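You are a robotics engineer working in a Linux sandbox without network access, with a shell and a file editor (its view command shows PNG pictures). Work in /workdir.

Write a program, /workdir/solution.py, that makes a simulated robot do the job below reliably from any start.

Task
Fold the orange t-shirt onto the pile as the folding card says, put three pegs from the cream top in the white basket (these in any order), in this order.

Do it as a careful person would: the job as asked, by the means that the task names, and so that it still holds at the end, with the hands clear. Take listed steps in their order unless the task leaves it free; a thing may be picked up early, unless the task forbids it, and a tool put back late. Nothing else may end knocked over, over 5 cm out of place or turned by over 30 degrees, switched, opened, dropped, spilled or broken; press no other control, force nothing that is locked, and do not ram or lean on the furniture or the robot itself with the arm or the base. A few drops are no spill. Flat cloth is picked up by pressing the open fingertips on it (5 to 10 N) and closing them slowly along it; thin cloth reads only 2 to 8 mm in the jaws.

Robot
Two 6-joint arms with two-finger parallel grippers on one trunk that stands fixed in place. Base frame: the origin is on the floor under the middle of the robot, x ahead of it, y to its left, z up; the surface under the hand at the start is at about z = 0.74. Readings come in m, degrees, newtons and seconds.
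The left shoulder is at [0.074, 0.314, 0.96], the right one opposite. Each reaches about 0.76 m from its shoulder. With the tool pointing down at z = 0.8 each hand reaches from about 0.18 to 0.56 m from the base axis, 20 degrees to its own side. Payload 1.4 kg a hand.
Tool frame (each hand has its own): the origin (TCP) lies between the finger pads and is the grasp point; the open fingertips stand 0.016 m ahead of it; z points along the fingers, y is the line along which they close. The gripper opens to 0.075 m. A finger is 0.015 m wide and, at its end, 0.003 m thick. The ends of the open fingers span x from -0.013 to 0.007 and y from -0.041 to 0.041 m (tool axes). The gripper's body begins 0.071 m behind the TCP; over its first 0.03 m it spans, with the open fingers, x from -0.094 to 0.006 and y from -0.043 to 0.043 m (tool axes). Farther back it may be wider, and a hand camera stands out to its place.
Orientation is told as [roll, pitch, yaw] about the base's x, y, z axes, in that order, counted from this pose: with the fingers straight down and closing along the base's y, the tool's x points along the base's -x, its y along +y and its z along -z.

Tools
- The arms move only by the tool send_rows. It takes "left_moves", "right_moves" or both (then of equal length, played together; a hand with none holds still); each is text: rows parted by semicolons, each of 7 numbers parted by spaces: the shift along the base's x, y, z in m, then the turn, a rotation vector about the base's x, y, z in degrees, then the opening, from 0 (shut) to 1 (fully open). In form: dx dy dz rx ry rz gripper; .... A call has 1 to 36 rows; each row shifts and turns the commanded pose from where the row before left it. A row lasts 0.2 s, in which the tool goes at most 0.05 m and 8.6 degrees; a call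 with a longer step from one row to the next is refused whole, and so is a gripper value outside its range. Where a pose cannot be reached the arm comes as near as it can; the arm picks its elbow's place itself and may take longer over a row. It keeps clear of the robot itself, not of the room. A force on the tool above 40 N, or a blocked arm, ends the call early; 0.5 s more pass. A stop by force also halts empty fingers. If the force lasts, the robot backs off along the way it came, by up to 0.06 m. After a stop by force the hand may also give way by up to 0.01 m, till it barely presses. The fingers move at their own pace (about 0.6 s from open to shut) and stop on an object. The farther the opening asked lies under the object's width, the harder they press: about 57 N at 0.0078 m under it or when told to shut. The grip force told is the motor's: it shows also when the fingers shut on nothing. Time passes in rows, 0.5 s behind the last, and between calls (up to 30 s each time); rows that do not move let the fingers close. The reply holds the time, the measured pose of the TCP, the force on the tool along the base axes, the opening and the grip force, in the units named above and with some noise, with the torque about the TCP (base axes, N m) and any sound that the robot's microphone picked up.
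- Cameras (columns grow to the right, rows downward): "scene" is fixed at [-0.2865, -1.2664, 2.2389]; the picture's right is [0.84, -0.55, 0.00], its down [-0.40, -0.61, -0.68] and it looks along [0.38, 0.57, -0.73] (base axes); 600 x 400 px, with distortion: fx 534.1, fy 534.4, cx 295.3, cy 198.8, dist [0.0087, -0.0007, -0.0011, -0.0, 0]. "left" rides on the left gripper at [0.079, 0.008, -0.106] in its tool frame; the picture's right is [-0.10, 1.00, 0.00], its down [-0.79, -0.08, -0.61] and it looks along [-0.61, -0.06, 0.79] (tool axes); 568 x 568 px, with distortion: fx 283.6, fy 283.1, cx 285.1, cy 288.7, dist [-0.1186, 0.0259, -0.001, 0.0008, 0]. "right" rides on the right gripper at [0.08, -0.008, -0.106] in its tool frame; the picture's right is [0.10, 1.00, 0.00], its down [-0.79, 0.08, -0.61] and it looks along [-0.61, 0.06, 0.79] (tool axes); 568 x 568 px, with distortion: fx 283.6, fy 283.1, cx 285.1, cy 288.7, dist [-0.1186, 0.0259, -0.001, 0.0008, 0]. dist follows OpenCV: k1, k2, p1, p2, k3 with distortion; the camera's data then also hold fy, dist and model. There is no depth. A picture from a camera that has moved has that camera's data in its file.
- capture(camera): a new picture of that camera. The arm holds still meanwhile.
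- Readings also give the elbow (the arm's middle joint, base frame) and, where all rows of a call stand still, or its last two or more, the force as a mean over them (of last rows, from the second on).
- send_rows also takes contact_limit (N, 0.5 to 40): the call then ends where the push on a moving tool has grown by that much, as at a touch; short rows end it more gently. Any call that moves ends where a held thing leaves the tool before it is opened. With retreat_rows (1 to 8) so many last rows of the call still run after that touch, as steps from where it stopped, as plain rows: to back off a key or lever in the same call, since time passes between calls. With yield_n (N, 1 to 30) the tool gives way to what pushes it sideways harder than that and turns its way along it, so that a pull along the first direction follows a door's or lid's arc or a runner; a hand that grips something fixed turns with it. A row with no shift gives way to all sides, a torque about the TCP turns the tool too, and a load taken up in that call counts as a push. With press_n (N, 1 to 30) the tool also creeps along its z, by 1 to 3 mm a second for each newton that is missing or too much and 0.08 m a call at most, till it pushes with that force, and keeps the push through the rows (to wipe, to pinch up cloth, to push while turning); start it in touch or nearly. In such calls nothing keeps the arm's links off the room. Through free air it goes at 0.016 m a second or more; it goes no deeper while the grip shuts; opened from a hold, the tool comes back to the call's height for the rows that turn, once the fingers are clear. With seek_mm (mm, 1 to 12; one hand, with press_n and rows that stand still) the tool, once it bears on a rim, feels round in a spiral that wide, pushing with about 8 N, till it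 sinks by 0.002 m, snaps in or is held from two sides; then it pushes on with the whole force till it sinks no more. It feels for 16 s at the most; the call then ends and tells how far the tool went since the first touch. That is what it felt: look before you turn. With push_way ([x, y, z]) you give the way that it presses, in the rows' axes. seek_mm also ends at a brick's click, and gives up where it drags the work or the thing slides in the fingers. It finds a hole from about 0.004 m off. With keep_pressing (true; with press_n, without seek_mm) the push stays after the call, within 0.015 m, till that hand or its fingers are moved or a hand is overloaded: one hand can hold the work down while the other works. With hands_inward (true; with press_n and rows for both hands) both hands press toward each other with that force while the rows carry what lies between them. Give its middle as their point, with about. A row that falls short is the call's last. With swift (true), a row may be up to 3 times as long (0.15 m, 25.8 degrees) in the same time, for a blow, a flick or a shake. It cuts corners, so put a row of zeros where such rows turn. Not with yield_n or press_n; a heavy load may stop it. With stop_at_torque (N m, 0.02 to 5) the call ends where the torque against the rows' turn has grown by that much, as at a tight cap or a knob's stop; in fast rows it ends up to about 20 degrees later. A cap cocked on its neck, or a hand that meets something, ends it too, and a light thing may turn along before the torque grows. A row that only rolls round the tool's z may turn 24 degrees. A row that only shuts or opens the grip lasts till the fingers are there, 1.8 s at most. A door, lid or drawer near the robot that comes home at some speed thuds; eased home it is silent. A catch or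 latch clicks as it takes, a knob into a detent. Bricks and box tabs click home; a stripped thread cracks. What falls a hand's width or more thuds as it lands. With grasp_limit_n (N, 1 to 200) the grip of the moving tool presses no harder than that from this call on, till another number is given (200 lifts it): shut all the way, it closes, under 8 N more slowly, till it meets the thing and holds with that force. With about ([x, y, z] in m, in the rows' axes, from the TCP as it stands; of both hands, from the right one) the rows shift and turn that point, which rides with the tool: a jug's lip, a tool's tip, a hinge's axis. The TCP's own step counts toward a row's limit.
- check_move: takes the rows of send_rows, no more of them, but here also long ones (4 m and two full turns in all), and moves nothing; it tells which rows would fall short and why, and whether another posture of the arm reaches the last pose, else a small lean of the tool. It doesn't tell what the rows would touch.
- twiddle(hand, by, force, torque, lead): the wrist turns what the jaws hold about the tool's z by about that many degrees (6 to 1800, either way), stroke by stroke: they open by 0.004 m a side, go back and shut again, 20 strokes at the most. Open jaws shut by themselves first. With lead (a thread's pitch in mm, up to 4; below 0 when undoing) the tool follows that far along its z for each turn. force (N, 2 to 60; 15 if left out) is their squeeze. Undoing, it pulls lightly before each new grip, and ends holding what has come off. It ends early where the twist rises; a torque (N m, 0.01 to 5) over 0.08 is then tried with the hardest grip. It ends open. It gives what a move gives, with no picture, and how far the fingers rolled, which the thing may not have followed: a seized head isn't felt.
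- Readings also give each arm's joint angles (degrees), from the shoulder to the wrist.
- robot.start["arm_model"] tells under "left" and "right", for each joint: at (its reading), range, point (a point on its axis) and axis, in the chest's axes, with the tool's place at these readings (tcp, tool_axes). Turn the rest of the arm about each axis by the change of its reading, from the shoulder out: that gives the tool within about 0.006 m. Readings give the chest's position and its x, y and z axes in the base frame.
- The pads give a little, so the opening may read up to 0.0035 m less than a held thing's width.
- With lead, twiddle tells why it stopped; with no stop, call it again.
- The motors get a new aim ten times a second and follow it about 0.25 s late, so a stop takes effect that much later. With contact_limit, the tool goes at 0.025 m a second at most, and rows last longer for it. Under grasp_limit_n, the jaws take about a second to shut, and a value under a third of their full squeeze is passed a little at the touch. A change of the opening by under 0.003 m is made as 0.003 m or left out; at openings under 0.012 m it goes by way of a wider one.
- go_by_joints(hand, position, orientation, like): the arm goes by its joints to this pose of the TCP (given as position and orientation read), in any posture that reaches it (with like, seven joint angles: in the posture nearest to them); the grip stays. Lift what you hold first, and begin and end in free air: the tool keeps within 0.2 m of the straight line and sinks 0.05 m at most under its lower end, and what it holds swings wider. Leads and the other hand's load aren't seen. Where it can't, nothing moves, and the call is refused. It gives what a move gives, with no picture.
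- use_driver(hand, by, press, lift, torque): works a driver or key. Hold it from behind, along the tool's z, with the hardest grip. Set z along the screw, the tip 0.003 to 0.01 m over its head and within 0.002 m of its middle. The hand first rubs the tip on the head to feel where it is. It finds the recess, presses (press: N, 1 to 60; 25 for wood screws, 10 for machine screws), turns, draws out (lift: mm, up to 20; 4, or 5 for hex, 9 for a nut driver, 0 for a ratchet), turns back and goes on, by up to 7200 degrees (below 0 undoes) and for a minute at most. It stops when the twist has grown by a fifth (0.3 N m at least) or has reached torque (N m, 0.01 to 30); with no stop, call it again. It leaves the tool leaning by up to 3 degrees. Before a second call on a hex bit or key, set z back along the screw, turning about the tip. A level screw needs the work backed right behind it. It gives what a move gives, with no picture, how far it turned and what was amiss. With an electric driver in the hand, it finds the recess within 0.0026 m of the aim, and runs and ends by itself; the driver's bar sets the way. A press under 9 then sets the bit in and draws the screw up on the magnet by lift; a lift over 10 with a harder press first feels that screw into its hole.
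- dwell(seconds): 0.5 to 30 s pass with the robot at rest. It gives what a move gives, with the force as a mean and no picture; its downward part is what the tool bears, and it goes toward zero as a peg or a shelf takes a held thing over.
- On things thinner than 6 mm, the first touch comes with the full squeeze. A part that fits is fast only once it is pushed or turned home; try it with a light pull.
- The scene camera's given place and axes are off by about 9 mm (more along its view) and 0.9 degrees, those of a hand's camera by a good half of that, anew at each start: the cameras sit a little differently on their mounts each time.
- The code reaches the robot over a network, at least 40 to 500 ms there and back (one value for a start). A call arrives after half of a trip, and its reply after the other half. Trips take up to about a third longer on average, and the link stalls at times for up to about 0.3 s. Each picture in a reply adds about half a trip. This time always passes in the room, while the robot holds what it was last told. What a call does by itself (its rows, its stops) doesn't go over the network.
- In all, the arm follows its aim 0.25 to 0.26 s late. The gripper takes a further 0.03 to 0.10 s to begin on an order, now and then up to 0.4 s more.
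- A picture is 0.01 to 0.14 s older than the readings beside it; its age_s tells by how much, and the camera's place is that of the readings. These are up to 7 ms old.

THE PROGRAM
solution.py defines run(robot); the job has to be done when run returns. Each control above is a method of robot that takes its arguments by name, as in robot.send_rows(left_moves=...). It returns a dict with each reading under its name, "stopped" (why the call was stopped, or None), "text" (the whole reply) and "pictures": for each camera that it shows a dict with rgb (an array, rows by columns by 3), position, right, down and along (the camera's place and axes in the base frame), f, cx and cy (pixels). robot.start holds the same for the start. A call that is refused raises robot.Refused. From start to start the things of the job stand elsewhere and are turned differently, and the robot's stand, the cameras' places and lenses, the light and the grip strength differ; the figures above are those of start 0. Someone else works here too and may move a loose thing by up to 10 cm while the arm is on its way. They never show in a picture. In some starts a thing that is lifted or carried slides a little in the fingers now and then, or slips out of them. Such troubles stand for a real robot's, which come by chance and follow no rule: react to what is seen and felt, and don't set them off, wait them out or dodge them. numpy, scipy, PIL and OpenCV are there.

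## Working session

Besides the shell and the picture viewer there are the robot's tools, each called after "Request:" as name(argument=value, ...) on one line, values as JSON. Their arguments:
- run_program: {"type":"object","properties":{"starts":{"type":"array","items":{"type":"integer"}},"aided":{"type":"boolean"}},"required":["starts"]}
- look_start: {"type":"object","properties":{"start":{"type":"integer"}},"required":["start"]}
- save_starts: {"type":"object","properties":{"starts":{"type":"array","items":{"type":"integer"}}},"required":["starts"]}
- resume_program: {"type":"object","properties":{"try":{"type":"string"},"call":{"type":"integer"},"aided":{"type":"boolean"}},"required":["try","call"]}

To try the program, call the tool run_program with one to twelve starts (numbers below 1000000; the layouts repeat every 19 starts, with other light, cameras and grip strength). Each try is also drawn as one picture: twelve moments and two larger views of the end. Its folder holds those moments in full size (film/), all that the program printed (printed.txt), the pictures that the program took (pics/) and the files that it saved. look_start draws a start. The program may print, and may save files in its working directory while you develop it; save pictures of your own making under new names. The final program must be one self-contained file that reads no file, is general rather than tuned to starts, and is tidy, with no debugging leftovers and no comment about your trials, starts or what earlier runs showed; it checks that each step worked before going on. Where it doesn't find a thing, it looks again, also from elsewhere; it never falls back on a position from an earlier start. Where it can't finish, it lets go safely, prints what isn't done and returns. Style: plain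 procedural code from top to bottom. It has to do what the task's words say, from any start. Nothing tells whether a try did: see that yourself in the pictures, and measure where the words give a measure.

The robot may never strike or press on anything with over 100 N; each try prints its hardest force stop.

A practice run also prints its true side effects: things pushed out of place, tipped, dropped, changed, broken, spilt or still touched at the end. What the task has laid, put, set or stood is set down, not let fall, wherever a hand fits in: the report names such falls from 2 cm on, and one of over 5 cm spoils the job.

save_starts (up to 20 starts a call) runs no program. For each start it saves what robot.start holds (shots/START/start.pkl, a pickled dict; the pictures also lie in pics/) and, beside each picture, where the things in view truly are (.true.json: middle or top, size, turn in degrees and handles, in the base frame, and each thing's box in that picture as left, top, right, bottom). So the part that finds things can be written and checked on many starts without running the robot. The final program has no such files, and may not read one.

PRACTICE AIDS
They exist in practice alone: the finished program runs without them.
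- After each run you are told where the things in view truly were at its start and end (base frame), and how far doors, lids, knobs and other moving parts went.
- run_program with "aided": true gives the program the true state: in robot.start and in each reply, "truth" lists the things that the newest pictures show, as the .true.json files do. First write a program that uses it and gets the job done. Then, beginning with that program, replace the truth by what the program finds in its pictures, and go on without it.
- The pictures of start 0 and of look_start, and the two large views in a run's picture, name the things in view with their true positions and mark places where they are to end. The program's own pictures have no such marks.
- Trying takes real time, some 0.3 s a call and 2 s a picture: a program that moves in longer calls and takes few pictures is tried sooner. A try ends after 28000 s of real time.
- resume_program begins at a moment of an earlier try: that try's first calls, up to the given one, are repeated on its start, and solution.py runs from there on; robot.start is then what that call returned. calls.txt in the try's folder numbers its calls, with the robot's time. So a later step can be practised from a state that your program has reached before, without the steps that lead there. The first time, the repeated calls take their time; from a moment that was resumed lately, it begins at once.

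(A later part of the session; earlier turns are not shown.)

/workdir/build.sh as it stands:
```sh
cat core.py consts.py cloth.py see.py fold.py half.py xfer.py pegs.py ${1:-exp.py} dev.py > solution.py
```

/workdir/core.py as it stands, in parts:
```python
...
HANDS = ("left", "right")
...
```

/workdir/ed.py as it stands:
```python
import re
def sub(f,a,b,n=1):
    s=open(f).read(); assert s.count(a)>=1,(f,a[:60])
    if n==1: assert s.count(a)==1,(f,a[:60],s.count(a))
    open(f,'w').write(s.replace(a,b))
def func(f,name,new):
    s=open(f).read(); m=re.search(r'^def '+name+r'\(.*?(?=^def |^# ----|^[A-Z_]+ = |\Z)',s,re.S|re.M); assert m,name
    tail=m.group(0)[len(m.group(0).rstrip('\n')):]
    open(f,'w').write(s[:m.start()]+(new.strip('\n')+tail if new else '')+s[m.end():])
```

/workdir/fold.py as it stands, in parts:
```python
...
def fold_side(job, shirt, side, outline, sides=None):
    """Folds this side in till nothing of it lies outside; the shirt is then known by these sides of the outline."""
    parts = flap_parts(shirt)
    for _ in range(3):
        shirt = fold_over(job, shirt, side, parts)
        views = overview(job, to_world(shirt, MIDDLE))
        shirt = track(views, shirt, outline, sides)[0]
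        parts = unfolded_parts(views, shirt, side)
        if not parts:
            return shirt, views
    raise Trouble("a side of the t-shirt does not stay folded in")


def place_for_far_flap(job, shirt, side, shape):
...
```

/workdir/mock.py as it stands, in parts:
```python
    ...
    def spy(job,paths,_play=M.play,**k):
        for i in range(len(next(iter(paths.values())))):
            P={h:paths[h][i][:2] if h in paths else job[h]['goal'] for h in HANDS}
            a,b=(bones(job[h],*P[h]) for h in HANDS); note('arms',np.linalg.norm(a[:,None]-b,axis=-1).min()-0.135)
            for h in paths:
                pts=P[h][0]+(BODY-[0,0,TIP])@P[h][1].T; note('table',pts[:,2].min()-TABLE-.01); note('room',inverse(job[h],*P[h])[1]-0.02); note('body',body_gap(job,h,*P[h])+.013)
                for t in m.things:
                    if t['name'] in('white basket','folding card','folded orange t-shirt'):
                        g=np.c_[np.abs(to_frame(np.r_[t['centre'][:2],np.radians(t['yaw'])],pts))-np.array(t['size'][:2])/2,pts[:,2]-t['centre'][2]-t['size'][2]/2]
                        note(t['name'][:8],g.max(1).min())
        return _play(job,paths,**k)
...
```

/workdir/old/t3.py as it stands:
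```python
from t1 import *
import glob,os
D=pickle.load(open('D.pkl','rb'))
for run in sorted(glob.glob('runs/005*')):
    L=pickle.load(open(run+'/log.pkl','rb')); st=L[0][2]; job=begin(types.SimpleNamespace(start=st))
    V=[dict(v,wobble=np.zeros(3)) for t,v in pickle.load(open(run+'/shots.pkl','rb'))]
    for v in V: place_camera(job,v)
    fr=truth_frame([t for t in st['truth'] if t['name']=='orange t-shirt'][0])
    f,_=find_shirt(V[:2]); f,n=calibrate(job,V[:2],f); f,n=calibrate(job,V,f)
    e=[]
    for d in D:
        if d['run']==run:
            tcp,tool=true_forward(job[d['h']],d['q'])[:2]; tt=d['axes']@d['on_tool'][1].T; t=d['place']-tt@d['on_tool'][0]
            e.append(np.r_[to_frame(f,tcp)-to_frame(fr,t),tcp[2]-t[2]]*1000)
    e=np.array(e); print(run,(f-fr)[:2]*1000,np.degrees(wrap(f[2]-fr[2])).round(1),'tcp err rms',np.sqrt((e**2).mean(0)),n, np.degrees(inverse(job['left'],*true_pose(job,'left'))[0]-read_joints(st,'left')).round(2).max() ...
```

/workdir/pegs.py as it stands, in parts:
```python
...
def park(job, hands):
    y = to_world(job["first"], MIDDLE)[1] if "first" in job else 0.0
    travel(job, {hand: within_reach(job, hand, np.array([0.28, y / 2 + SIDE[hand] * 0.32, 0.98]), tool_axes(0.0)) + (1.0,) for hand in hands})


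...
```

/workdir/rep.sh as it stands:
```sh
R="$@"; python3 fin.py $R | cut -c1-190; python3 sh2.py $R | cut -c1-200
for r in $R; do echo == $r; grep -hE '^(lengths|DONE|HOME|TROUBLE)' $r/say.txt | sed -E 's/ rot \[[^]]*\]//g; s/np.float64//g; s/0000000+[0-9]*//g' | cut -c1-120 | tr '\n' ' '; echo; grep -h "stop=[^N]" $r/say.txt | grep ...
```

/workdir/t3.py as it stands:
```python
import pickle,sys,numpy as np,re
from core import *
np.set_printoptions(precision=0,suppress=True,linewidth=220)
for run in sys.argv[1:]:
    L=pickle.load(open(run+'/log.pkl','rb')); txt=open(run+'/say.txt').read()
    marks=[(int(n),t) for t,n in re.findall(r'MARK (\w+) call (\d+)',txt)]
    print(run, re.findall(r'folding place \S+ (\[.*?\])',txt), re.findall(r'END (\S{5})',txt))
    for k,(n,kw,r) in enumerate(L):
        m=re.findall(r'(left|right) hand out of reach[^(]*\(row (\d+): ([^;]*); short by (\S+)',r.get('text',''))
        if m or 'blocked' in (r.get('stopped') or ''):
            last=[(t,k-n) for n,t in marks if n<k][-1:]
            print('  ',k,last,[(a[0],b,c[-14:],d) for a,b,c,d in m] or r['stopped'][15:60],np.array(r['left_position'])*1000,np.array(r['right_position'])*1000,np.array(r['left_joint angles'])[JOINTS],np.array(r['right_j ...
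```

```bash
cd /workdir && (G='folding place|laying place|push |peg grasp' python3 mock.py 10 5 15 > /tmp/m1.txt 2>&1 &  G='folding place|laying place|push |peg grasp' python3 mock.py 9 18 7 > /tmp/m2.txt 2>&1; wait); cat /tmp/m1.txt /tmp/m2.txt | sed 's/np.float64//g' | cut -c1-260
```

```text
folding place 0.502 [ 0.2593 -0.1938  0.3   ] [ 0.1473 -0.02  ] (array([ 0.26, -0.01]), (0.6204334091735055))
laying place [ 0.395  -0.2     0.3788] [-0.071  0.411 -0.075] left reach 0.583 plan [ 0.139  -0.2642  1.9137] strain 0.0
push [ 0.144  -0.2642] [[0.0, 0.0], [inf, 0.0]] [-0.1715 -0.0417]
push [ 0.1419 -0.0449] [[0.0, 0.0], [0.0, 0.0]] [-0.0454  0.2772]
push [0.1371 0.251 ] [[0.0, 9.36], [0.0, 0.0]] [0.3097 0.7931]
peg grasp left [0.364  0.388  0.4887] 0.040745823910720756
peg grasp left [0.364  0.388  0.4887] 0.040745823910720756
peg grasp left [0.338  0.171  2.0246] 0.019254176089279627
peg grasp left [0.338  0.171  2.0246] 0.019254176089279627
peg grasp right [ 0.279  -0.692   1.5184] 2.331468351712829e-16
peg grasp right [ 0.279  -0.692   1.5184] 2.331468351712829e-16
peg grasp left [0.3092 0.     0.8779] 0.019254176089279627
peg grasp left [0.3092 0.     0.8779] 0.019254176089279627
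folding place 0.24900000000000005 [ 0.2412 -0.1159  0.15  ] [0.1427 0.14  ] (array([0.34 , 0.045]), (0.5820117905380491))
laying place [ 0.41  -0.24   0.225] [-0.04   0.38   0.225] left reach 0.642 plan [ 0.1274 -0.0895  0.514 ] strain 0.26
push [ 0.1324 -0.0895] [[0.0, 0.0], [inf, 0.0]] [-0.2086  0.0576]
push [ 0.1302 -0.0745] [[0.0, 0.0], [0.0, 0.0]] [0.058  0.3069]
push [ 0.1253 -0.0528] [[0.0, 0.0], [0.0, 0.0]] [0.3093 0.5005]
peg grasp left [0.431  0.439  2.8274] 0.6015273343874925
peg grasp left [0.431  0.439  2.8274] 0.6015273343874925
peg grasp left [0.44   0.153  0.9948] 2.331468351712829e-16
peg grasp left [0.44   0.153  0.9948] 2.331468351712829e-16
peg grasp right [ 0.249 -0.604  0.192] 0.9855807042774163
peg grasp right [ 0.249 -0.604  0.192] 0.9855807042774163
peg grasp left [0.3    0.     0.8954] 2.331468351712829e-16
peg grasp left [0.3    0.     0.8954] 2.331468351712829e-16
folding place 0.285 [ 0.2412 -0.157   0.15  ] [0.1427 0.1   ] (array([0.34 , 0.045]), (0.5636412295943245))
laying place [ 0.41   -0.25    0.1745] [-0.041  0.381  0.   ] left reach 0.656 plan [ 0.1277 -0.0853  0.4989] strain 0.32
push [ 0.1327 -0.0853] [[0.0, 0.0], [inf, 0.0]] [-0.2298  0.0419]
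push [ 0.1303 -0.009 ] [[0.0, 0.0], [0.0, 0.0]] [0.0433 0.3666]
push [0.1253 0.0701] [[0.0, 6.16], [0.0, 0.0]] [0.3791 0.6678]
peg grasp left [0.346  0.393  2.3387] 0.5263520277774393
peg grasp left [0.346  0.393  2.3387] 0.5263520277774393
peg grasp left [ 0.266   0.106  -0.6458] 2.331468351712829e-16
peg grasp left [ 0.266   0.106  -0.6458] 2.331468351712829e-16
peg grasp right [ 0.243  -0.619   2.1468] 0.06402371648079597
peg grasp right [ 0.243  -0.619   2.1468] 0.06402371648079597
peg grasp left [0.3    0.     0.8958] 2.331468351712829e-16
peg grasp left [0.3    0.     0.8958] 2.331468351712829e-16
start 10 t 354.7 cpu 19 {'turned.arms': -26, 'end.arms': -27, 'pegs.table': -3} SHORT {('near', 'fold_over', 'left'): 6}
start 5 t 360.5 cpu 40 {'turned.arms': -49, 'end.arms': -26, 'pegs.table': -12} SHORT {('near', 'fold_over', 'right'): 6, ('turned', 'carry_end', 'left'): 6}
start 15 t 334.5 cpu 26 {'turned.arms': -53, 'end.arms': -26} SHORT {('turned', 'carry_end', 'left'): 8}
folding place 0.281 [ 0.2412 -0.1404  0.15  ] [0.1427 0.16  ] (array([0.34 , 0.045]), (0.5708958735469768))
laying place [ 0.41   -0.18    0.2127] [-0.021  0.466  0.3  ] left reach 0.603 plan [ 0.1166 -0.0985  0.6073] strain 0.12
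push [ 0.1216 -0.0985] [[0.0, 0.0], [inf, 0.0]] [-0.3454 -0.1446]
push [ 0.1203 -0.0839] [[0.0, 0.0], [inf, 0.0]] [-0.1455  0.0842]
push [ 0.1181 -0.0674] [[0.0, 0.0], [0.0, 0.0]] [0.0848 0.2996]
push [ 0.1132 -0.044 ] [[0.0, 0.0], [0.0, 0.0]] [0.3023 0.4774]
peg grasp left [ 0.361   0.283  -2.2515] 0.05112277963806494
peg grasp left [ 0.361   0.283  -2.2515] 0.05112277963806494
peg grasp left [0.325  0.187  0.2443] 0.04372414896551736
peg grasp left [0.325  0.187  0.2443] 0.04372414896551736
peg grasp right [ 0.268 -0.806 -0.576] 1.02
peg grasp right [ 0.268 -0.806 -0.576] 1.02
peg grasp left [0.3    0.     0.9011] 0.016275851034483025
peg grasp left [0.3    0.     0.9011] 0.016275851034483025
folding place 0.15200000000000002 [ 0.232  -0.0062  0.    ] [0.136 0.12 ] (array([0.34 , 0.045]), (0.613869954862906))
laying place [ 0.41   -0.15    0.1675] [-0.043  0.426  0.15 ] left reach 0.59 plan [ 0.107  -0.0312  0.2929] strain 0.1
push [ 0.112  -0.0312] [[0.0, 0.0], [inf, inf]] [-0.447  -0.2271]
push [ 0.1104 -0.0351] [[0.0, 0.0], [inf, 0.0]] [-0.2265  0.0265]
push [ 0.108  -0.0383] [[0.0, 0.0], [0.0, 0.0]] [0.0265 0.2603]
push [ 0.103  -0.0376] [[0.0, 0.0], [0.0, 0.0]] [0.2601 0.4386]
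peg grasp left [0.423 0.54  0.925] 0.42000000000000004
peg grasp left [0.423 0.54  0.925] 0.42000000000000004
peg grasp left [0.237  0.428  2.3562] 0.5161492863353849
peg grasp left [0.237  0.428  2.3562] 0.5161492863353849
peg grasp right [ 0.235  -0.567   2.9322] 2.4131313295887713
peg grasp right [ 0.235  -0.567   2.9322] 2.4131313295887713
peg grasp left [0.3    0.     0.8965] 2.331468351712829e-16
peg grasp left [0.3    0.     0.8965] 2.331468351712829e-16
folding place 0.8172545416598885 [ 0.2998 -0.0411 -0.3   ] [0.1473 0.06  ] (array([0.34 , 0.045]), (0.611967328693391))
laying place [ 0.44   -0.29    0.2495] [-0.116  0.293  0.075] left reach 0.696 plan [0.105  0.1771 1.1988] strain 0.5
push [0.11   0.1771] [[0.0, 0.0], [inf, 0.0]] [-0.0422  0.4634]
push [ 0.1076 -0.0032] [[0.0, 3.28], [0.0, 0.0]] [0.4236 0.6139]
push [ 0.1026 -0.1857] [[0.0, 1.8], [0.0, 0.0]] [0.5723 0.5516]
peg grasp left [ 0.348   0.297  -3.0369] 2.331468351712829e-16
peg grasp left [ 0.348   0.297  -3.0369] 2.331468351712829e-16
peg grasp left [0.34   0.18   0.8727] 2.331468351712829e-16
peg grasp left [0.34   0.18   0.8727] 2.331468351712829e-16
peg grasp right [ 0.373  -0.571   1.9897] 0.4463271685096737
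peg grasp right [ 0.373  -0.571   1.9897] 0.4463271685096737
peg grasp left [0.3497 0.     0.812 ] 2.331468351712829e-16
peg grasp left [0.3497 0.     0.812 ] 2.331468351712829e-16
start 9 t 369.3 cpu 30 {'turned.arms': -53, 'end.arms': -26, 'pegs.table': 2} SHORT {('turned', 'carry_end', 'left'): 8}
start 18 t 353.1 cpu 24 {'turned.arms': -26, 'end.arms': -26, 'pegs.table': 2} SHORT {}
start 7 t 337.7 cpu 27 {'turned.arms': -26, 'round0.white ba': -3, 'end.arms': -26} SHORT {}
```

```bash
cd /workdir && sed -i "s|a,b=(bones(job\[h\],\*P\[h\]) for h in HANDS); note('arms',np.linalg.norm(a\[:,None\]-b,axis=-1).min()-0.135)|a,b=(bones(job[h],*P[h]) for h in HANDS); gp=np.linalg.norm(a[:,None]-b,axis=-1).min()-0.135; note('arms',gp)\n            if os.environ.get('ARMS')==M.STAGE[0]: print(('\\\\n'+sys._getframe(3).f_code.co_name+' ' if i==0 else '')+str(round(gp*1000)),end=' ')|" mock.py && ARMS=turned python3 mock.py 15 | cut -c1-200
```

```text
touch_down 136 134 131 130 125 121 117 115 113 113 115 117 121 126 131 138 138 138 
turn_strip 138 138 138 138 138 
turn_strip 137 135 133 131 129 126 123 119 116 112 105 98 91 83 75 67 60 53 45 29 15 0 -15 -29 
run -29 
lift_off -51 -53 
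turn_strip -21 17 57 
visit 52 43 41 45 50 62 79 100 125 125 
touch_down 109 93 78 64 51 38 27 17 8 0 -8 -14 -19 -23 -26 -26 -26 
pinch_end -26 -26 -26 -26 -26 
pinch_end -26 -26 -26 -26 -26 -26 
half_fold -27 -25 -24 -23 -22 -21 -20 -19 
half_fold -18 -18 -18 -18 -18 -18 -18 -18 -18 -18 -18 -18 -18 -17 
half_fold -16 -15 -14 -7 3 10 18 18 start 15 t 334.5 cpu 23 {'turned.arms': -53, 'end.arms': -26} SHORT {('turned', 'carry_end', 'left'): 8}
```

```bash
cd /workdir && grep -l ROUND runs/*/say.txt | wc -l; grep -H -E "left the|slipped|sound|heard" runs/*/say.txt | sed -E 's/ wall=[0-9]+//' | cut -c1-260 | tail -20; grep -H -E "^(peg seen|basket seen|PILE|near) " runs/0[12]*/say.txt runs/03*/say.txt | python3 -c "
import sys,re,numpy as np
for l in sys.stdin:
    a=re.findall(r'\[(.*?)\]',l)
    k=l.split(':')[1].split()[0]
    try: v=np.array(a[0 if k=='near' else 1].split(),float)
    except: continue
    if np.hypot(*v[:2])>45: print(l.strip()[:150])
" | tail -20
```

```text
33
runs/007_start80/say.txt:  #33 send_rows ['press_n'] t=42.0 stop=stopped in row 12 (left hand): the held thing left the tool; the commanded pose is now the measured one | l [0.261, 0.1718, 0.7593] F[-0.1, 0.6, 4.5] w0.0038 0.9 | r [0.2699, -0.1487, 0.7598] F[1
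runs/007_start99/say.txt:  #20 send_rows ['press_n'] t=26.0 stop=stopped in row 19 (right hand): the held thing left the tool; the commanded pose is now the measured one | l [0.2552, 0.15, 0.7579] F[1.3, 0.3, 4.3] w0.007 1.1 | r [0.2892, -0.1626, 0.7575] F[-0.
runs/018_start36/say.txt:  #88 send_rows [] t=173.5 stop=stopped in row 6 (right hand): the held thing left the tool; the commanded pose is now the measured one | r [0.537, -0.1351, 0.765] F[-1.6, 0.1, 4.5] w0.0114 3.9 stopped in row 6 (right hand): the held t
runs/018_start38/say.txt:  #73 send_rows [] t=126.8 stop=stopped in row 5 (left hand): the held thing left the tool; the commanded pose is now the measured one | l [0.2754, 0.0279, 0.844] F[-0.6, -0.6, -2.0] w0.0004 0.2 | r [0.268, -0.1097, 0.8353] F[-0.1, 1.0
runs/018_start38/say.txt:    raise Trouble("the cloth has slipped out of the fingers")
runs/018_start38/say.txt:<run_path>.Trouble: the cloth has slipped out of the fingers
runs/020_start42/say.txt:  #183 send_rows [] t=344.8 stop=stopped in row 3 (right hand): the held thing left the tool; the commanded pose is now the measured one | r [0.5535, -0.5993, 0.8428] F[-1.5, 0.9, -1.9] w0.0 0.1 stopped in row 3 (right hand): the held 
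runs/020_start42/say.txt:TROUBLE a peg has slipped out of the fingers Traceback (most recent call last):
runs/020_start42/say.txt:    raise Trouble("a peg has slipped out of the fingers")
runs/020_start42/say.txt:<run_path>.Trouble: a peg has slipped out of the fingers
runs/022_start50/say.txt:  #142 send_rows [] t=261.0 stop=stopped in row 1 (left hand): the held thing left the tool; the commanded pose is now the measured one | l [0.4643, 0.4159, 0.8675] F[0.1, -0.4, 0.7] w0.0 42.7 heard: thud stopped in row 1 (left hand): 
runs/022_start50/say.txt:TROUBLE a peg has slipped out of the fingers Traceback (most recent call last):
runs/022_start50/say.txt:    raise Trouble("a peg has slipped out of the fingers")
runs/022_start50/say.txt:<run_path>.Trouble: a peg has slipped out of the fingers
runs/027_start46/say.txt:  #14 send_rows [] t=235.6 stop=stopped in row 2 (right hand): the held thing left the tool; the commanded pose is now the measured one | l [0.2902, 0.1464, 0.762] F[-0.2, 0.5, 3.8] w0.0137 0.1 | r [0.294, 0.0132, 0.7672] F[-1.3, -1.3,
runs/029_start118/say.txt:  #113 send_rows [] t=188.9 stop=stopped in row 11 (left hand): the held thing left the tool; the commanded pose is now the measured one | l [0.2771, 0.1421, 0.7632] F[-0.5, 0.7, 2.0] w0.016 4.1 stopped in row 11 (left hand): the held
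runs/029_start151/say.txt:  #107 send_rows [] t=195.4 stop=stopped in row 10 (left hand): the held thing left the tool; the commanded pose is now the measured one | l [0.2999, 0.1215, 0.7638] F[-0.1, 0.5, 1.8] w0.016 2.3 | r [0.2991, 0.0124, 0.7738] F[-0.7, -0
runs/029_start90/say.txt:  #107 send_rows [] t=194.3 stop=stopped in row 10 (right hand): the held thing left the tool; the commanded pose is now the measured one | l [0.3083, 0.0421, 0.7694] F[0.4, 0.8, 2.2] w0.0183 1.3 | r [0.3349, -0.0734, 0.769] F[-0.5, -0
runs/029_start91/say.txt:  #114 send_rows [] t=209.3 stop=stopped in row 10 (right hand): the held thing left the tool; the commanded pose is now the measured one | l [0.3182, 0.0426, 0.7655] F[-0.4, 0.0, 1.9] w0.0163 5.6 | r [0.3435, -0.0823, 0.7701] F[0.0, 0
runs/030_start86/say.txt:  #48 send_rows [] t=72.8 stop=stopped in row 9 (left hand): the held thing left the tool; the commanded pose is now the measured one | l [0.4311, 0.0211, 0.8326] F[0.2, 0.3, -0.3] w0.0 38.2 | r [0.4232, -0.3089, 0.7942] F[1.1, 0.2, -0
runs/020_start31/say.txt:peg seen [0.4178 0.4794 2.9825] [ 58.9846  14.1706 -39.1561]
runs/020_start31/say.txt:basket seen [ 0.784  -0.124   0.4363] 0.16499236 [  24.     -592.     -872.6646]
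runs/020_start42/say.txt:peg seen [0.3402 0.5401 2.6268] [-61.6053 -23.6924 212.818 ]
runs/021_start45/say.txt:near 0.78249884 [-23.778   65.0991 349.0659]
runs/021_start47/say.txt:near 0.81599116 [-26.0597  50.3354 261.7994]
runs/024_start35/say.txt:PILE [ 0.4266 -0.4506 -0.6421] [ -45.32     38.0401 -242.6197] 50 error [ -14.4412   17.1266 -171.4922] 0.71659696 stack (arr
runs/025_start39/say.txt:PILE [ 0.376  -0.4176 -0.3234] [-55.6889  26.7857 -80.1843] 164 error [  3.0541   2.8918 -73.597 ] 0.68895066 stack (array([-
runs/025_start39/say.txt:PILE [ 0.3569 -0.543  -0.4042] [ -57.3847   27.1096 -101.396 ] 140 error [   2.4776    1.6959 -102.0672] 0.68468815 stack (ar
runs/025_start55/say.txt:PILE [ 0.4611 -0.5084 -0.2506] [-43.4419  14.5995 -10.4712] 165 error [  0.1897 -12.854   19.2541] 0.7125992 stack (array([-2
runs/025_start66/say.txt:PILE [ 0.3309 -0.4587 -0.3453] [ -88.0415   28.7745 -151.1358] 131 error [ -10.6511    7.6523 -121.1475] 0.6273457 stack (arr
runs/025_start66/say.txt:PILE [ 0.3281 -0.6016 -0.3118] [ -51.815    18.8757 -159.8774] 106 error [ -6.8668   4.7936 -87.6002] 0.70481515 stack (array
runs/030_start85/say.txt:peg seen [0.3562 0.3572 0.9025] [ 0.7695 61.5237  5.7263]
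```

```bash
cd /workdir && awk '/MARK slid/{f=1} /MARK turned/{f=0} f' runs/030_start86/say.txt | sed -E 's/ rot \[[^]]*\]//g; s/np.float64//g; s/ wall=[0-9]+//' | grep -v "^  line" | cut -c1-200 | head -50; sed -n '/#7[0-3] /p' runs/018_start38/say.txt | cut -c1-220
```

```text
MARK slid call 44
grasp left 0.0 0.28 lean 30 yaw -73
grasp right 0.0 0.0 lean 0 yaw -89
  #45 send_rows [] t=66.2 stop=None | l [0.5706, 0.028, 0.7839] F[-9.2, 4.4, 0.3] w0.036 0.1 | r [0.4917, -0.3114, 0.7797] F[0.5, 0.0, 1.3] w0.0358 0.1
above l [2.6 1.  2.6] r [ 4.2 -0.2  3.6]
  #46 send_rows [] t=67.9 stop=None | l [0.5648, 0.0293, 0.7588] F[5.7, -1.4, 11.7] w0.036 0.1 | r [0.4847, -0.312, 0.7566] F[-0.6, 0.4, 8.3] w0.0358 0.0
down l [-4.4  1.9 -4.5] r [-3.3 -1.2 -1.3]
  #47 send_rows ['grasp_limit_n'] t=69.5 stop=None | l [0.5571, 0.0268, 0.7587] F[-0.4, 0.3, 10.0] w0.0016 50.5 | r [0.484, -0.3117, 0.7564] F[-0.5, 1.2, 11.7] w0.0032 47.9
pinched [0.0016, 0.0032] [50.5, 47.9] l [-11.9  -0.   -3.8] r [-3.7 -0.5 -1.3]
  #48 send_rows [] t=72.8 stop=stopped in row 9 (left hand): the held thing left the tool; the commanded pose is now the measured one | l [0.4311, 0.0211, 0.8326] F[0.2, 0.3, -0.3] w0.0 38.2 | r [0.42
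  #49 send_rows [] t=74.9 stop=None | l [0.3328, 0.0186, 0.7739] F[-4.0, 4.3, 0.6] w0.0 38.8 | r [0.3944, -0.3114, 0.7671] F[-0.4, 0.6, 2.9] w0.0032 47.8
end l [-2.7  2.5 -1. ] r [-0.9 -0.6  1.7]
  #50 send_rows [] t=77.1 stop=None | l [0.2871, 0.0133, 0.8159] F[1.5, -0.4, -1.0] w0.022 0.1 | r [0.3528, -0.3109, 0.8113] F[0.1, 0.3, -1.3] w0.0222 0.1
  #51 send_rows [] t=80.5 stop=None | l [0.3076, 0.0314, 0.9732] F[-1.1, 0.6, -2.1] w0.0748 0.1 | r [0.3091, -0.2327, 0.9767] F[-0.2, -1.1, -1.6] w0.075 0.0
unfolded left 359
unfolded right 0
grasp left 0.0 0.28 lean 25 yaw -75
  #54 send_rows [] t=84.2 stop=None | l [0.495, -0.0638, 0.7834] F[-6.9, 4.7, 0.3] w0.0358 0.3
above l [2.  1.  1.6]
  #55 send_rows [] t=85.9 stop=None | l [0.4895, -0.0637, 0.7632] F[5.8, -2.5, 11.2] w0.0356 0.1
down l [-4.   1.2 -0.8]
  #56 send_rows ['grasp_limit_n'] t=86.9 stop=None | l [0.4819, -0.0647, 0.763] F[0.4, 0.9, 11.2] w0.0028 50.1
pinched [0.0028] [50.1] l [-11.8  -0.3  -0.8]
  #57 send_rows [] t=90.7 stop=None | l [0.4053, -0.0695, 0.7811] F[-5.3, 6.7, 1.0] w0.0026 50.1
end l [-2.  -2.1  3.5]
  #58 send_rows [] t=92.9 stop=None | l [0.3545, -0.0651, 0.7977] F[-0.5, 0.2, -1.9] w0.0226 0.2 left hand out of reach, approached as far as the arm can: row 8 (row 8: the arm would meet the other ar
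  #59 send_rows [] t=93.9 stop=None | l [0.3579, -0.0669, 0.809] F[2.3, -4.5, -0.8] w0.0226 0.1 left hand out of reach, approached as far as the arm can: row 2 (row 2: the arm would meet the other arm
  #60 send_rows [] t=94.7 stop=None | l [0.3579, -0.0669, 0.8091] F[2.1, -4.0, -1.3] w0.0226 0.1 left hand out of reach, approached as far as the arm can: row 1 (row 1: the arm would meet the other ar
  #61 send_rows [] t=97.8 stop=None | l [0.3029, 0.0237, 0.9818] F[2.6, -4.1, 1.4] w0.0746 0.1 | r [0.3061, -0.235, 0.978] F[3.8, 1.0, 1.6] w0.075 0.0
astray l [-2.5 -4.9  5.6]
unfolded left 2
unfolded right 0
WIDTH [0.1842 0.2004] [-0.0065 -0.0043]
MARK far call 63
folding place 0.6350229274185533 [ 0.2599 -0.2055  0.3   ] [ 0.1618 -0.04  ] (array([ 0.26, -0.01]), (0.6288899220999247))
  #64 send_rows [] t=102.2 stop=None | l [0.3327, -0.0568, 0.7852] F[0.6, 0.4, 1.5] w0.007 0.1 | r [0.2897, -0.2797, 0.7799] F[0.3, 0.6, 1.7] w0.008 0.0
above r [-1.6 -1.   0. ] l [7.3 1.7 5.8]
  #65 send_rows [] t=103.8 stop=None | l [0.3238, -0.06, 0.7621] F[2.6, -0.5, 8.0] w0.007 0.0 | r [0.2917, -0.2797, 0.7608] F[-2.0, 0.8, 8.8] w0.0078 0.1
down r [ 0.4 -0.9 -0.5] l [-1.8 -0.5  0.4]
  #66 send_rows [] t=108.5 stop=None | l [0.5066, -0.1284, 0.7671] F[-6.8, 6.1, 7.1] w0.007 0.0 | r [0.3124, -0.164, 0.7601] F[0.6, -2.6, 8.6] w0.0078 0.0
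slid r [-0.1 -3.8  1.3] l [-9.7  2.4  0.6]
  #67 send_rows [] t=109.3 stop=None | l [0.5195, -0.1359, 0.7672] F[-5.7, 6.1, 6.8] w0.007 0.0 | r [0.3127, -0.1607, 0.7603] F[-1.7, -0.7, 8.2] w0.0076 0.1
slid r [-0.1 -0.4  1.1] l [ 3.6 -6.1  1.7]
  #68 send_rows [] t=110.5 stop=None | l [0.5235, -0.1373, 0.8021] F[6.5, -6.7, 0.5] w0.007 0.1 | r [0.3167, -0.16, 0.8015] F[-0.9, 0.7, -1.4] w0.008 0.0
  #69 send_rows [] t=114.2 stop=None | l [0.3566, -0.0374, 0.9789] F[4.3, -5.0, 2.0] w0.0748 0.1 | r [0.352, -0.3035, 0.9767] F[-1.1, 0.3, -2.5] w0.0748 0.0
near 0.7991802 [ -0.6498 -10.0667  87.2665]
WIDTH [0.1761 0.1871] [-0.0008  0.0028]
TURNED [ 4.5043 -5.0309 70.9367]
  #70 send_rows [] t=117.5 wall=961 stop=None | l [0.2654, 0.0314, 0.7693] F[-1.5, 1.3, 14.6] w0.0358 0.0
  #71 send_rows [] t=119.3 wall=990 stop=None | l [0.2722, 0.0303, 0.7691] F[-0.9, 1.7, 16.3] w0.0112 1.2
  #72 send_rows [] t=124.9 wall=1056 stop=None | l [0.2733, 0.0302, 0.7692] F[-0.6, 0.9, 15.7] w0.0016 6.7
  #73 send_rows [] t=126.8 wall=1076 stop=stopped in row 5 (left hand): the held thing left the tool; the commanded pose is now the measured one | l [0.2754, 0.0279, 0.844] F[-0.6, -0.6, -2.0] w0.0004 0.2 | r [0.268, -0.
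```

```bash
cd /workdir && python3 - <<'E'
from ed import *
sub('fold.py','''        if not parts:
            return shirt, views
''','''        if not parts:
            return shirt, views
        if len(parts) == 1:
            park(job, [hand for hand in HANDS if hand not in parts])
''')
E
sh build.sh && python3 mock.py 4 | cut -c1-200
```

```text
start 4 t 330.9 cpu 19 {'turned.arms': -26, 'end.arms': -26, 'pegs.white ba': 4} SHORT {}
```

Request:
run_program(starts=[105,119,110,137,170,109], aided=true)

```text
start 105: the program ran to its end; ended at 453 s after 238 calls; force stops 1, the hardest at 40 N; side effects: none; picture: runs/031_start105/film.png
truly, at the start (base frame, m): orange t-shirt middle [0.515, -0.229, 0.742], its own corners (two of the hem, then the upper outer ends) [[0.688, -0.456, 0.742], [0.355, -0.466, 0.742], [0.259, -0.122, 0.743], [0.764, -0.107, 0.743]], the middle of its top edge [0.509, -0.026, 0.742], 100% lying open; peg middle [0.279, -0.692, 0.746], turned 87.0 degrees; white basket top [0.737, 0.261, 0.744], turned -5.0 degrees; peg middle [0.364, 0.388, 0.746], turned 28.0 degrees; peg middle [0.338, 0.171, 0.746], turned 116.0 degrees; folded orange t-shirt middle [0.466, -0.611, 0.771], turned -64.0 degrees; folded orange t-shirt middle [0.463, -0.611, 0.75], turned -66.0 degrees; blue scrap tray middle [0.33, -0.86, 0.751], turned -90.0 degrees
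truly, at the end (base frame, m): orange t-shirt middle [0.472, -0.619, 0.792], its own corners (two of the hem, then the upper outer ends) [[0.558, -0.54, 0.798], [0.59, -0.636, 0.803], [0.47, -0.592, 0.797], [0.502, -0.598, 0.789]], the middle of its top edge [0.558, -0.586, 0.787], 29% lying open; peg middle [0.705, 0.252, 0.75], turned -1.0 degrees; white basket top [0.725, 0.261, 0.744], turned -4.0 degrees; peg middle [0.676, 0.306, 0.75], turned -179.0 degrees; peg middle [0.687, 0.275, 0.751], turned 175.0 degrees; folded orange t-shirt middle [0.473, -0.616, 0.771], turned -66.0 degrees; folded orange t-shirt middle [0.468, -0.612, 0.75], turned -70.0 degrees

start 119: the program ran to its end; ended at 498 s after 257 calls; force stops 0; side effects: peg was let fall 2 cm into its place; picture: runs/031_start119/film.png
truly, at the start (base frame, m): orange t-shirt middle [0.465, -0.242, 0.742], its own corners (two of the hem, then the upper outer ends) [[0.309, -0.002, 0.742], [0.642, -0.018, 0.742], [0.711, -0.368, 0.743], [0.207, -0.344, 0.743]], the middle of its top edge [0.455, -0.444, 0.742], 100% lying open; peg middle [0.44, 0.153, 0.746], turned 57.0 degrees; white basket top [0.76, 0.244, 0.744], turned 2.0 degrees; peg middle [0.249, -0.604, 0.746], turned 11.0 degrees; peg middle [0.431, 0.439, 0.746], turned 162.0 degrees
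truly, at the end (base frame, m): orange t-shirt middle [0.445, -0.617, 0.794], its own corners (two of the hem, then the upper outer ends) [[0.542, -0.562, 0.792], [0.543, -0.618, 0.794], [0.445, -0.589, 0.794], [0.458, -0.628, 0.791]], the middle of its top edge [0.544, -0.593, 0.801], 26% lying open; peg middle [0.733, 0.255, 0.75], turned 151.0 degrees; white basket top [0.768, 0.243, 0.744], turned 1.0 degrees; peg middle [0.732, 0.229, 0.751], turned -34.0 degrees; peg middle [0.735, 0.251, 0.763], turned -180.0 degrees; folded orange t-shirt middle [0.455, -0.617, 0.771], turned -78.0 degrees; folded orange t-shirt middle [0.454, -0.61, 0.75], turned -81.0 degrees

start 110: the program ran to its end; ended at 445 s after 250 calls; force stops 1, the hardest at 40 N; side effects: none; picture: runs/031_start110/film.png
truly, at the start (base frame, m): orange t-shirt middle [0.465, -0.242, 0.742], its own corners (two of the hem, then the upper outer ends) [[0.293, -0.014, 0.742], [0.626, -0.006, 0.742], [0.72, -0.35, 0.743], [0.215, -0.362, 0.743]], the middle of its top edge [0.47, -0.444, 0.742], 100% lying open; peg middle [0.266, 0.106, 0.746], turned -37.0 degrees; white basket top [0.447, 0.218, 0.744], turned -84.0 degrees; peg middle [0.346, 0.393, 0.746], turned 134.0 degrees; peg middle [0.243, -0.619, 0.746], turned 123.0 degrees; folded orange t-shirt middle [0.451, -0.631, 0.771], turned -80.0 degrees; white basket middle [0.447, 0.218, 0.765], turned -84.0 degrees; folded orange t-shirt middle [0.451, -0.621, 0.75], turned -83.0 degrees
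truly, at the end (base frame, m): orange t-shirt middle [0.44, -0.639, 0.792], its own corners (two of the hem, then the upper outer ends) [[0.538, -0.586, 0.793], [0.545, -0.655, 0.795], [0.443, -0.606, 0.792], [0.453, -0.666, 0.793]], the middle of its top edge [0.543, -0.621, 0.789], 27% lying open; peg middle [0.437, 0.225, 0.75], turned 168.0 degrees; white basket top [0.446, 0.217, 0.744], turned -84.0 degrees; peg middle [0.408, 0.183, 0.75], turned -20.0 degrees; peg middle [0.471, 0.267, 0.75], turned 176.0 degrees; white basket middle [0.446, 0.217, 0.765], turned -84.0 degrees; folded orange t-shirt middle [0.445, -0.642, 0.771], turned -80.0 degrees; folded orange t-shirt middle [0.444, -0.628, 0.75], turned -83.0 degrees

start 137: the program ran to its end; ended at 433 s after 255 calls; force stops 0; side effects: none; picture: runs/031_start137/film.png
truly, at the start (base frame, m): orange t-shirt middle [0.466, 0.021, 0.742], its own corners (two of the hem, then the upper outer ends) [[0.588, -0.237, 0.742], [0.261, -0.177, 0.742], [0.239, 0.18, 0.743], [0.735, 0.088, 0.743]], the middle of its top edge [0.503, 0.22, 0.742], 100% lying open; peg middle [0.406, 0.571, 0.746], turned -41.0 degrees; white basket top [0.664, 0.392, 0.744], turned -13.0 degrees; peg middle [0.339, 0.445, 0.746], turned 64.0 degrees; peg middle [0.517, -0.586, 0.746], turned 110.0 degrees; folded orange t-shirt middle [0.399, -0.384, 0.771], turned -90.0 degrees; folded orange t-shirt middle [0.397, -0.382, 0.75], turned -93.0 degrees; blue scrap tray middle [0.28, -0.61, 0.751], turned -90.0 degrees; new wheel middle [0.265, -0.745, 0.75], turned -90.0 degrees
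truly, at the end (base frame, m): orange t-shirt middle [0.396, -0.375, 0.793], its own corners (two of the hem, then the upper outer ends) [[0.506, -0.375, 0.792], [0.498, -0.42, 0.795], [0.399, -0.334, 0.796], [0.408, -0.433, 0.791]], the middle of its top edge [0.495, -0.389, 0.795], 26% lying open; peg middle [0.658, 0.396, 0.75], turned -170.0 degrees; white basket top [0.658, 0.391, 0.744], turned -12.0 degrees; peg middle [0.628, 0.441, 0.75], turned 13.0 degrees; peg middle [0.613, 0.352, 0.75], turned 163.0 degrees; folded orange t-shirt middle [0.402, -0.383, 0.771], turned -94.0 degrees; folded orange t-shirt middle [0.401, -0.385, 0.75], turned -97.0 degrees; blue scrap tray middle [0.28, -0.61, 0.751], turned -90.0 degrees
Trying again: the fingers missed a peg

start 170: the program ran to its end; ended at 425 s after 245 calls; force stops 0; side effects: none; picture: runs/031_start170/film.png
truly, at the start (base frame, m): orange t-shirt middle [0.465, -0.142, 0.742], its own corners (two of the hem, then the upper outer ends) [[0.314, 0.101, 0.742], [0.647, 0.078, 0.742], [0.708, -0.273, 0.743], [0.205, -0.239, 0.743]], the middle of its top edge [0.451, -0.344, 0.742], 100% lying open; peg middle [0.423, 0.54, 0.746], turned 53.0 degrees; white basket top [0.458, 0.337, 0.744], turned -64.0 degrees; peg middle [0.237, 0.428, 0.746], turned 135.0 degrees; peg middle [0.235, -0.567, 0.746], turned 168.0 degrees; folded orange t-shirt middle [0.453, -0.576, 0.771], turned -89.0 degrees; folded orange t-shirt middle [0.451, -0.573, 0.75], turned -91.0 degrees; white basket middle [0.458, 0.337, 0.765], turned -64.0 degrees; blue scrap tray middle [0.28, -0.76, 0.751], turned -90.0 degrees
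truly, at the end (base frame, m): orange t-shirt middle [0.45, -0.586, 0.792], its own corners (two of the hem, then the upper outer ends) [[0.557, -0.548, 0.801], [0.557, -0.586, 0.802], [0.467, -0.545, 0.792], [0.475, -0.588, 0.794]], the middle of its top edge [0.54, -0.567, 0.798], 27% lying open; peg middle [0.433, 0.329, 0.75], turned 3.0 degrees; white basket top [0.458, 0.337, 0.744], turned -64.0 degrees; peg middle [0.469, 0.381, 0.75], turned -58.0 degrees; peg middle [0.443, 0.333, 0.762], turned -174.0 degrees; white basket middle [0.458, 0.337, 0.765], turned -64.0 degrees; folded orange t-shirt middle [0.452, -0.58, 0.771], turned -89.0 degrees; folded orange t-shirt middle [0.451, -0.581, 0.75], turned -92.0 degrees; blue scrap tray middle [0.28, -0.76, 0.751], turned -90.0 degrees

start 109: the program ran to its end; ended at 469 s after 236 calls; force stops 1, the hardest at 40 N; side effects: none; picture: runs/031_start109/film.png
truly, at the start (base frame, m): orange t-shirt middle [0.564, -0.179, 0.742], its own corners (two of the hem, then the upper outer ends) [[0.774, -0.372, 0.742], [0.448, -0.44, 0.742], [0.293, -0.118, 0.743], [0.787, -0.015, 0.743]], the middle of its top edge [0.522, 0.019, 0.742], 100% lying open; peg middle [0.351, -0.554, 0.746], turned 69.0 degrees; white basket top [0.573, 0.258, 0.744], turned -124.0 degrees; peg middle [0.375, 0.275, 0.746], turned -159.0 degrees; peg middle [0.361, 0.157, 0.746], turned -86.0 degrees; white basket middle [0.573, 0.258, 0.765], turned -124.0 degrees
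truly, at the end (base frame, m): orange t-shirt middle [0.559, -0.609, 0.792], its own corners (two of the hem, then the upper outer ends) [[0.652, -0.56, 0.806], [0.675, -0.611, 0.794], [0.558, -0.577, 0.795], [0.58, -0.627, 0.788]], the middle of its top edge [0.646, -0.577, 0.801], 28% lying open; peg middle [0.556, 0.253, 0.75], turned 174.0 degrees; white basket top [0.568, 0.252, 0.744], turned -126.0 degrees; peg middle [0.531, 0.299, 0.75], turned 0.0 degrees; peg middle [0.564, 0.203, 0.75], turned 169.0 degrees; white basket middle [0.568, 0.252, 0.765], turned -126.0 degrees; folded orange t-shirt middle [0.56, -0.615, 0.771], turned -77.0 degrees; folded orange t-shirt middle [0.559, -0.603, 0.75], turned -78.0 degrees
```

```bash
cd /workdir; sh rep.sh runs/031_*; python3 t3.py runs/031_* | cut -c1-220; python3 pb.py runs/031_* | sed 's/array//g' | cut -c1-230; for r in runs/031_*; do echo $r; grep -E '^(SQUARE|push |pushed)' $r/say.txt | sed -E 's/ rot \[[^]]*\]//g; s/pushed r \[[^]]*\]/z/; s/\[\[.*\]\] //; s/ pile \[.*//' | tr '\n' ' ' | cut -c1-600; echo; done
```

```text
_start105 centre [-2, -2] neck [90, -7] corners(nr,fr,fl,nl) [[-99, -94], [109, -98], [116, 84], [-94, 90]] top 30 low 1 pile moved [ 7. -5.] -2.0
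_start109 centre [0, 6] neck [92, 18] corners(nr,fr,fl,nl) [[-88, -93], [126, -58], [102, 102], [-99, 94]] top 35 low -4 pile moved [  5. -10.] -1.0
_start110 centre [-4, 4] neck [100, 4] corners(nr,fr,fl,nl) [[-100, -89], [90, -90], [101, 100], [-101, 97]] top 28 low 5 pile moved [ -6. -11.] 0.0
_start119 centre [-10, 2] neck [92, 5] corners(nr,fr,fl,nl) [[-109, -87], [83, -90], [95, 88], [-85, 96]] top 36 low 6 pile moved [ 1. -4.] -1.0
_start137 centre [-7, 8] neck [93, 1] corners(nr,fr,fl,nl) [[-106, -74], [97, -88], [115, 81], [-91, 103]] top 33 low 2 pile moved [3. 1.] -4.0
_start170 centre [-2, -6] neck [88, 11] corners(nr,fr,fl,nl) [[-88, -97], [117, -76], [117, 79], [-103, 66]] top 28 low 2 pile moved [-1. -4.] 0.0
031 105 half: neck [98. -1.] hem-neck u[-3.  4.] v3 len 209 | end: neck [100.   4.] hem-neck u[-2.  3.] v3 len 203 | patted: neck [90. -8.] hem-neck u[22.  5.] v-9 len 222 [76, 72]
031 109 half: neck [97. -1.] hem-neck u[-11.   2.] v12 len 191 | end: neck [96. -0.] hem-neck u[-10.   1.] v14 len 192 | patted: neck [94. 17.] hem-neck u[11. 20.] v-13 len 218 [61, 65]
031 110 half: neck [100.  -5.] hem-neck u[-13. -13.] v-0 len 204 | end: neck [102.   2.] hem-neck u[-13. -15.] v-0 len 206 | patted: neck [101.   1.] hem-neck u[ 1. -5.] v-0 len 204 [53, 82]
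031 119 half: neck [100.  -7.] hem-neck u[ -6. -15.] v3 len 200 | end: neck [103.  -1.] hem-neck u[ -7. -15.] v4 len 202 | patted: neck [93. -3.] hem-neck u[ 7. -8.] v4 len 214 [24, 78][75]
031 137 half: neck [94. 12.] hem-neck u[-8. -3.] v4 len 202 | end: neck [96.  0.] hem-neck u[-8. -2.] v4 len 202 | patted: neck [95.  2.] hem-neck u[9. 5.] v-8 len 220 [61, 58]
031 170 half: neck [ 88. -16.] hem-neck u[ 7. -4.] v7 len 198 | end: neck [ 97. -13.] hem-neck u[ 7. -5.] v7 len 212 | patted: neck [86.  5.] hem-neck u[19. 15.] v-1 len 222 [54, 76]
== runs/031_start105
lengths [(0.146), (0.2)] DONE ([-2.0, 1.0], -57, -48, 'top', 33) HOME [ 1.9857 -5.5492  1.4725] true [  7.0074  -4.9896 -34.9066] ([-2.0, -2.0], -23, -28, 'top', 30) 
  #146 send_rows [] t=290.0 wall=1600 stop=stopped in row 3 (right hand): the force on the tool passed its limit at 40 N (the readings are from after 
== runs/031_start109
lengths [(0.192), (0.146)] DONE ([-0.0, 9.0], 88, 88, 'top', 41) HOME [ 3.6204 -7.1606 -7.7192] true [  5.0229  -9.9885 -17.4533] ([0.0, 6.0], 102, 61, 'top', 35) 
  #136 send_rows [] t=285.6 wall=1618 stop=stopped in row 4 (right hand): the force on the tool passed its limit at 40 N (the readings are from after 
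== runs/031_start110
lengths [(0.174), (0.17)] DONE ([-5.0, 4.0], 12, 15, 'top', 28) HOME [-9.8332 -7.9724 17.4945] true [ -6.104  -10.9426   0.    ] ([-4.0, 4.0], 5, 4, 'top', 28) 
  #141 send_rows [] t=279.7 wall=1656 stop=stopped in row 4 (right hand): the force on the tool passed its limit at 40 N (the readings are from after 
== runs/031_start119
lengths [(0.176), (0.15)] DONE ([-9.0, 3.0], -30, -129, 'top', 38) HOME [-1.6933 -6.2354 52.5069] true [  0.9084  -4.0218 -17.4533] ([-9.0, 2.0], -28, -133, 'top', 36) 
== runs/031_start137
lengths [(0.154), (0.172)] DONE ([-5.0, 8.0], -82, -84, 'top', 33) HOME [  9.8427   6.1116 -60.3181] true [  3.0032   0.9903 -69.8132] ([-7.0, 8.0], -89, -83, 'top', 33) TROUBLE the fingers missed a peg Traceback (most recent call last): 
== runs/031_start170
lengths [(0.122), (0.178)] DONE ([-1.0, -5.0], 76, 97, 'top', 41) HOME [ -1.4403 -12.0477  64.2283] true [-1.0538 -3.9862  0.    ] ([-2.0, -6.0], 74, 97, 'top', 29) 
runs/031_start105 ['[ 0.2633 -0.1971  0.3   ]'] ['0.062', '0.063']
runs/031_start109 ['[ 0.2838 -0.1263  0.15  ]'] ['0.059', '0.063']
runs/031_start110 ['[ 0.2505 -0.2079  0.3   ]'] ['0.056', '0.062']
   221 [('home', 68)] [('r', '5', ' the other arm', '0.015')] [283. 210. 994.] [309.  11. 853.] [ 19.   1. 100.  78.  90.  17.] [52. 45. 72. 66. 92.  0.]
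   222 [('home', 69)] [('r', '2', ' the other arm', '0.031')] [283. 210. 994.] [309.   9. 857.] [ 19.   1. 100.  78.  90.  17.] [52. 45. 71. 67. 92.  0.]
   223 [('home', 70)] [('r', '2', ' the other arm', '0.019')] [283. 210. 994.] [309.   8. 859.] [ 19.   1. 100.  78.  90.  17.] [52. 45. 71. 68. 92. -1.]
runs/031_start119 ['[ 0.2412 -0.0991  0.15  ]'] ['0.056', '0.062']
runs/031_start137 ['[ 0.2505 -0.098   0.3   ]'] ['0.057', '0.057']
runs/031_start170 ['[ 0.232  -0.0123  0.    ]'] ['0.055', '0.056']
031_start105 10 [725. 261.] -4.0 R[-3.  3.]0.79 b[ 21. -29.]0.24 b[5. 3.]0.54 b[5. 3.]0.5 R[-11.   3.]0.81
      pegs [([-20.,  -9.,  10.]), ([-49.,  45.,  10.]), ([-38.,  14.,  11.])] [0, 7, 4, -2]
031_start109 14 [568. 252.] -126.0 R[-12.  -5.]0.82 b[ -4. -13.]0.59 b[ 4. -5.]0.58 b[-12.  -5.]0.52 R[-4. -5.]0.81
      pegs [([-12.,   1.,  10.]), ([-37.,  47.,  10.]), ([ -4., -49.,  10.])] [2, 2, 3, 7]
031_start110 15 [446. 217.] -84.0 R[-8.  7.]0.71 b[ 0. -1.]0.48 b[ 0. -1.]0.57 b[8. 7.]0.45 R[ 0. -1.]0.73
      pegs [([-9.,  8., 10.]), ([-38., -34.,  10.]), ([25., 50., 10.])] [4, 1, 5, 2]
031_start119 5 [768. 243.] 1.0 R[-35.  14.]0.69 b[-11.  14.]0.37 b[-11. -10.]0.31 b[-3. 14.]0.41 b[-3.  6.]0.3 b[-3.  6.]0.33 R[-27.  14.]0.64
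      pegs [([-35.,  12.,  10.]), ([-36., -14.,  11.]), ([-33.,   8.,  23.])] [44, -3, 2, -2]
031_start137 4 [658. 391.] -12.0 R[ -3. -13.]0.82 b[29. -5.]0.47 b[37. -5.]0.38 b[-3.  3.]0.45 b[5. 3.]0.55 R[-3. -5.]0.8 b[ -3. -13.]0.47 R[-11. -13.]0.78
      pegs [([ 0.,  5., 10.]), ([-30.,  50.,  10.]), ([-45., -39.,  10.])] [3, 6, 2, 3]
031_start170 18 [458. 337.] -64.0 R[-6.  2.]0.82 b[-6.  2.]0.59 b[ 2. 18.]0.38 b[2. 2.]0.54 R[-6.  2.]0.82
      pegs [([-25.,  -8.,  10.]), ([11., 44., 10.]), ([-15.,  -4.,  22.])] [1, 3, 2, 1]
runs/031_start105
SQUARE 6 0 true ([-3.0, 2.0], -60, -42, 'top', 28) push [ 0.1285 -0.082 ] [-0.244   0.0405] z -2.4 8 z -2.1 9 z -2.1 8 push [0.128  0.0663] [0.0448 0.469 ] z -2.6 8 z -1.8 5 z -1.9 5 push [0.1263 0.2073] [0.5081 0.8622] z 3.6 7 z 10.6 6 z 2.3 6 

runs/031_start109
SQUARE 6 0 true ([-0.0, 9.0], 93, 73, 'top', 36) push [0.1272 0.0884] [-0.2532  0.1545] z -0.8 7 z -1.1 6 z -2.3 6 push [0.1308 0.0197] [0.1595 0.4651] z 0.5 10 z 1.5 5 z 1.1 5 push [ 0.1363 -0.0332] [0.4512 0.6253] z 2.4 7 z 1.1 9 z 1.6 9 

runs/031_start110
SQUARE 6 0 true ([-5.0, 4.0], -3, 9, 'top', 26) push [0.1311 0.0935] [-0.4837 -0.0819] z -1.1 8 z 0.7 7 z -2.6 7 push [0.1322 0.1237] [-0.099   0.4022] z -2.1 7 z -2.7 6 z 1.5 5 push [0.1385 0.095 ] [0.3734 0.7141] z 5.2 6 z 1.5 8 z 2.5 8 

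runs/031_start119
SQUARE 6 0 true ([-9.0, 3.0], -38, -135, 'top', 33) push [0.124 0.009] [-0.3371 -0.0081] z -1.8 7 z -2.9 9 z -2.4 10 push [0.1252 0.0079] [0.0123 0.3473] z -1.3 8 z -1.8 5 z 0.1 5 push [0.1257 0.0717] [0.3891 0.6836] z 2.9 5 z 3.2 7 z 2.2 7 

runs/031_start137
SQUARE 6 0 true ([-7.0, 8.0], -91, -95, 'top', 33) push [ 0.1135 -0.2063] [-0.415  -0.3373] z -1.5 5 z -1.8 6 z -2.2 8 push [ 0.1203 -0.0099] [-0.3991 -0.0943] z -1.5 5 z -2.1 9 z -1.9 9 

runs/031_start170
SQUARE 6 0 true ([-2.0, -5.0], 67, 93, 'top', 29) push [ 0.1331 -0.0462] [-0.4131 -0.1458] z -0.9 8 z -1.5 7 z -2.4 7 push [ 0.1288 -0.0453] [-0.125   0.1658] z -1.4 8 z -2.0 8 z -0.9 7 push [ 0.1251 -0.0117] [0.1907 0.4602] z 2.2 9 z 6.0 5 z 1.1 7 
```

```bash
cd /workdir && H=.15 python3 ctop.py v/a.png 6 0.001 packet:right,end:right,patted runs/031_*
```

```text
(no output)
```

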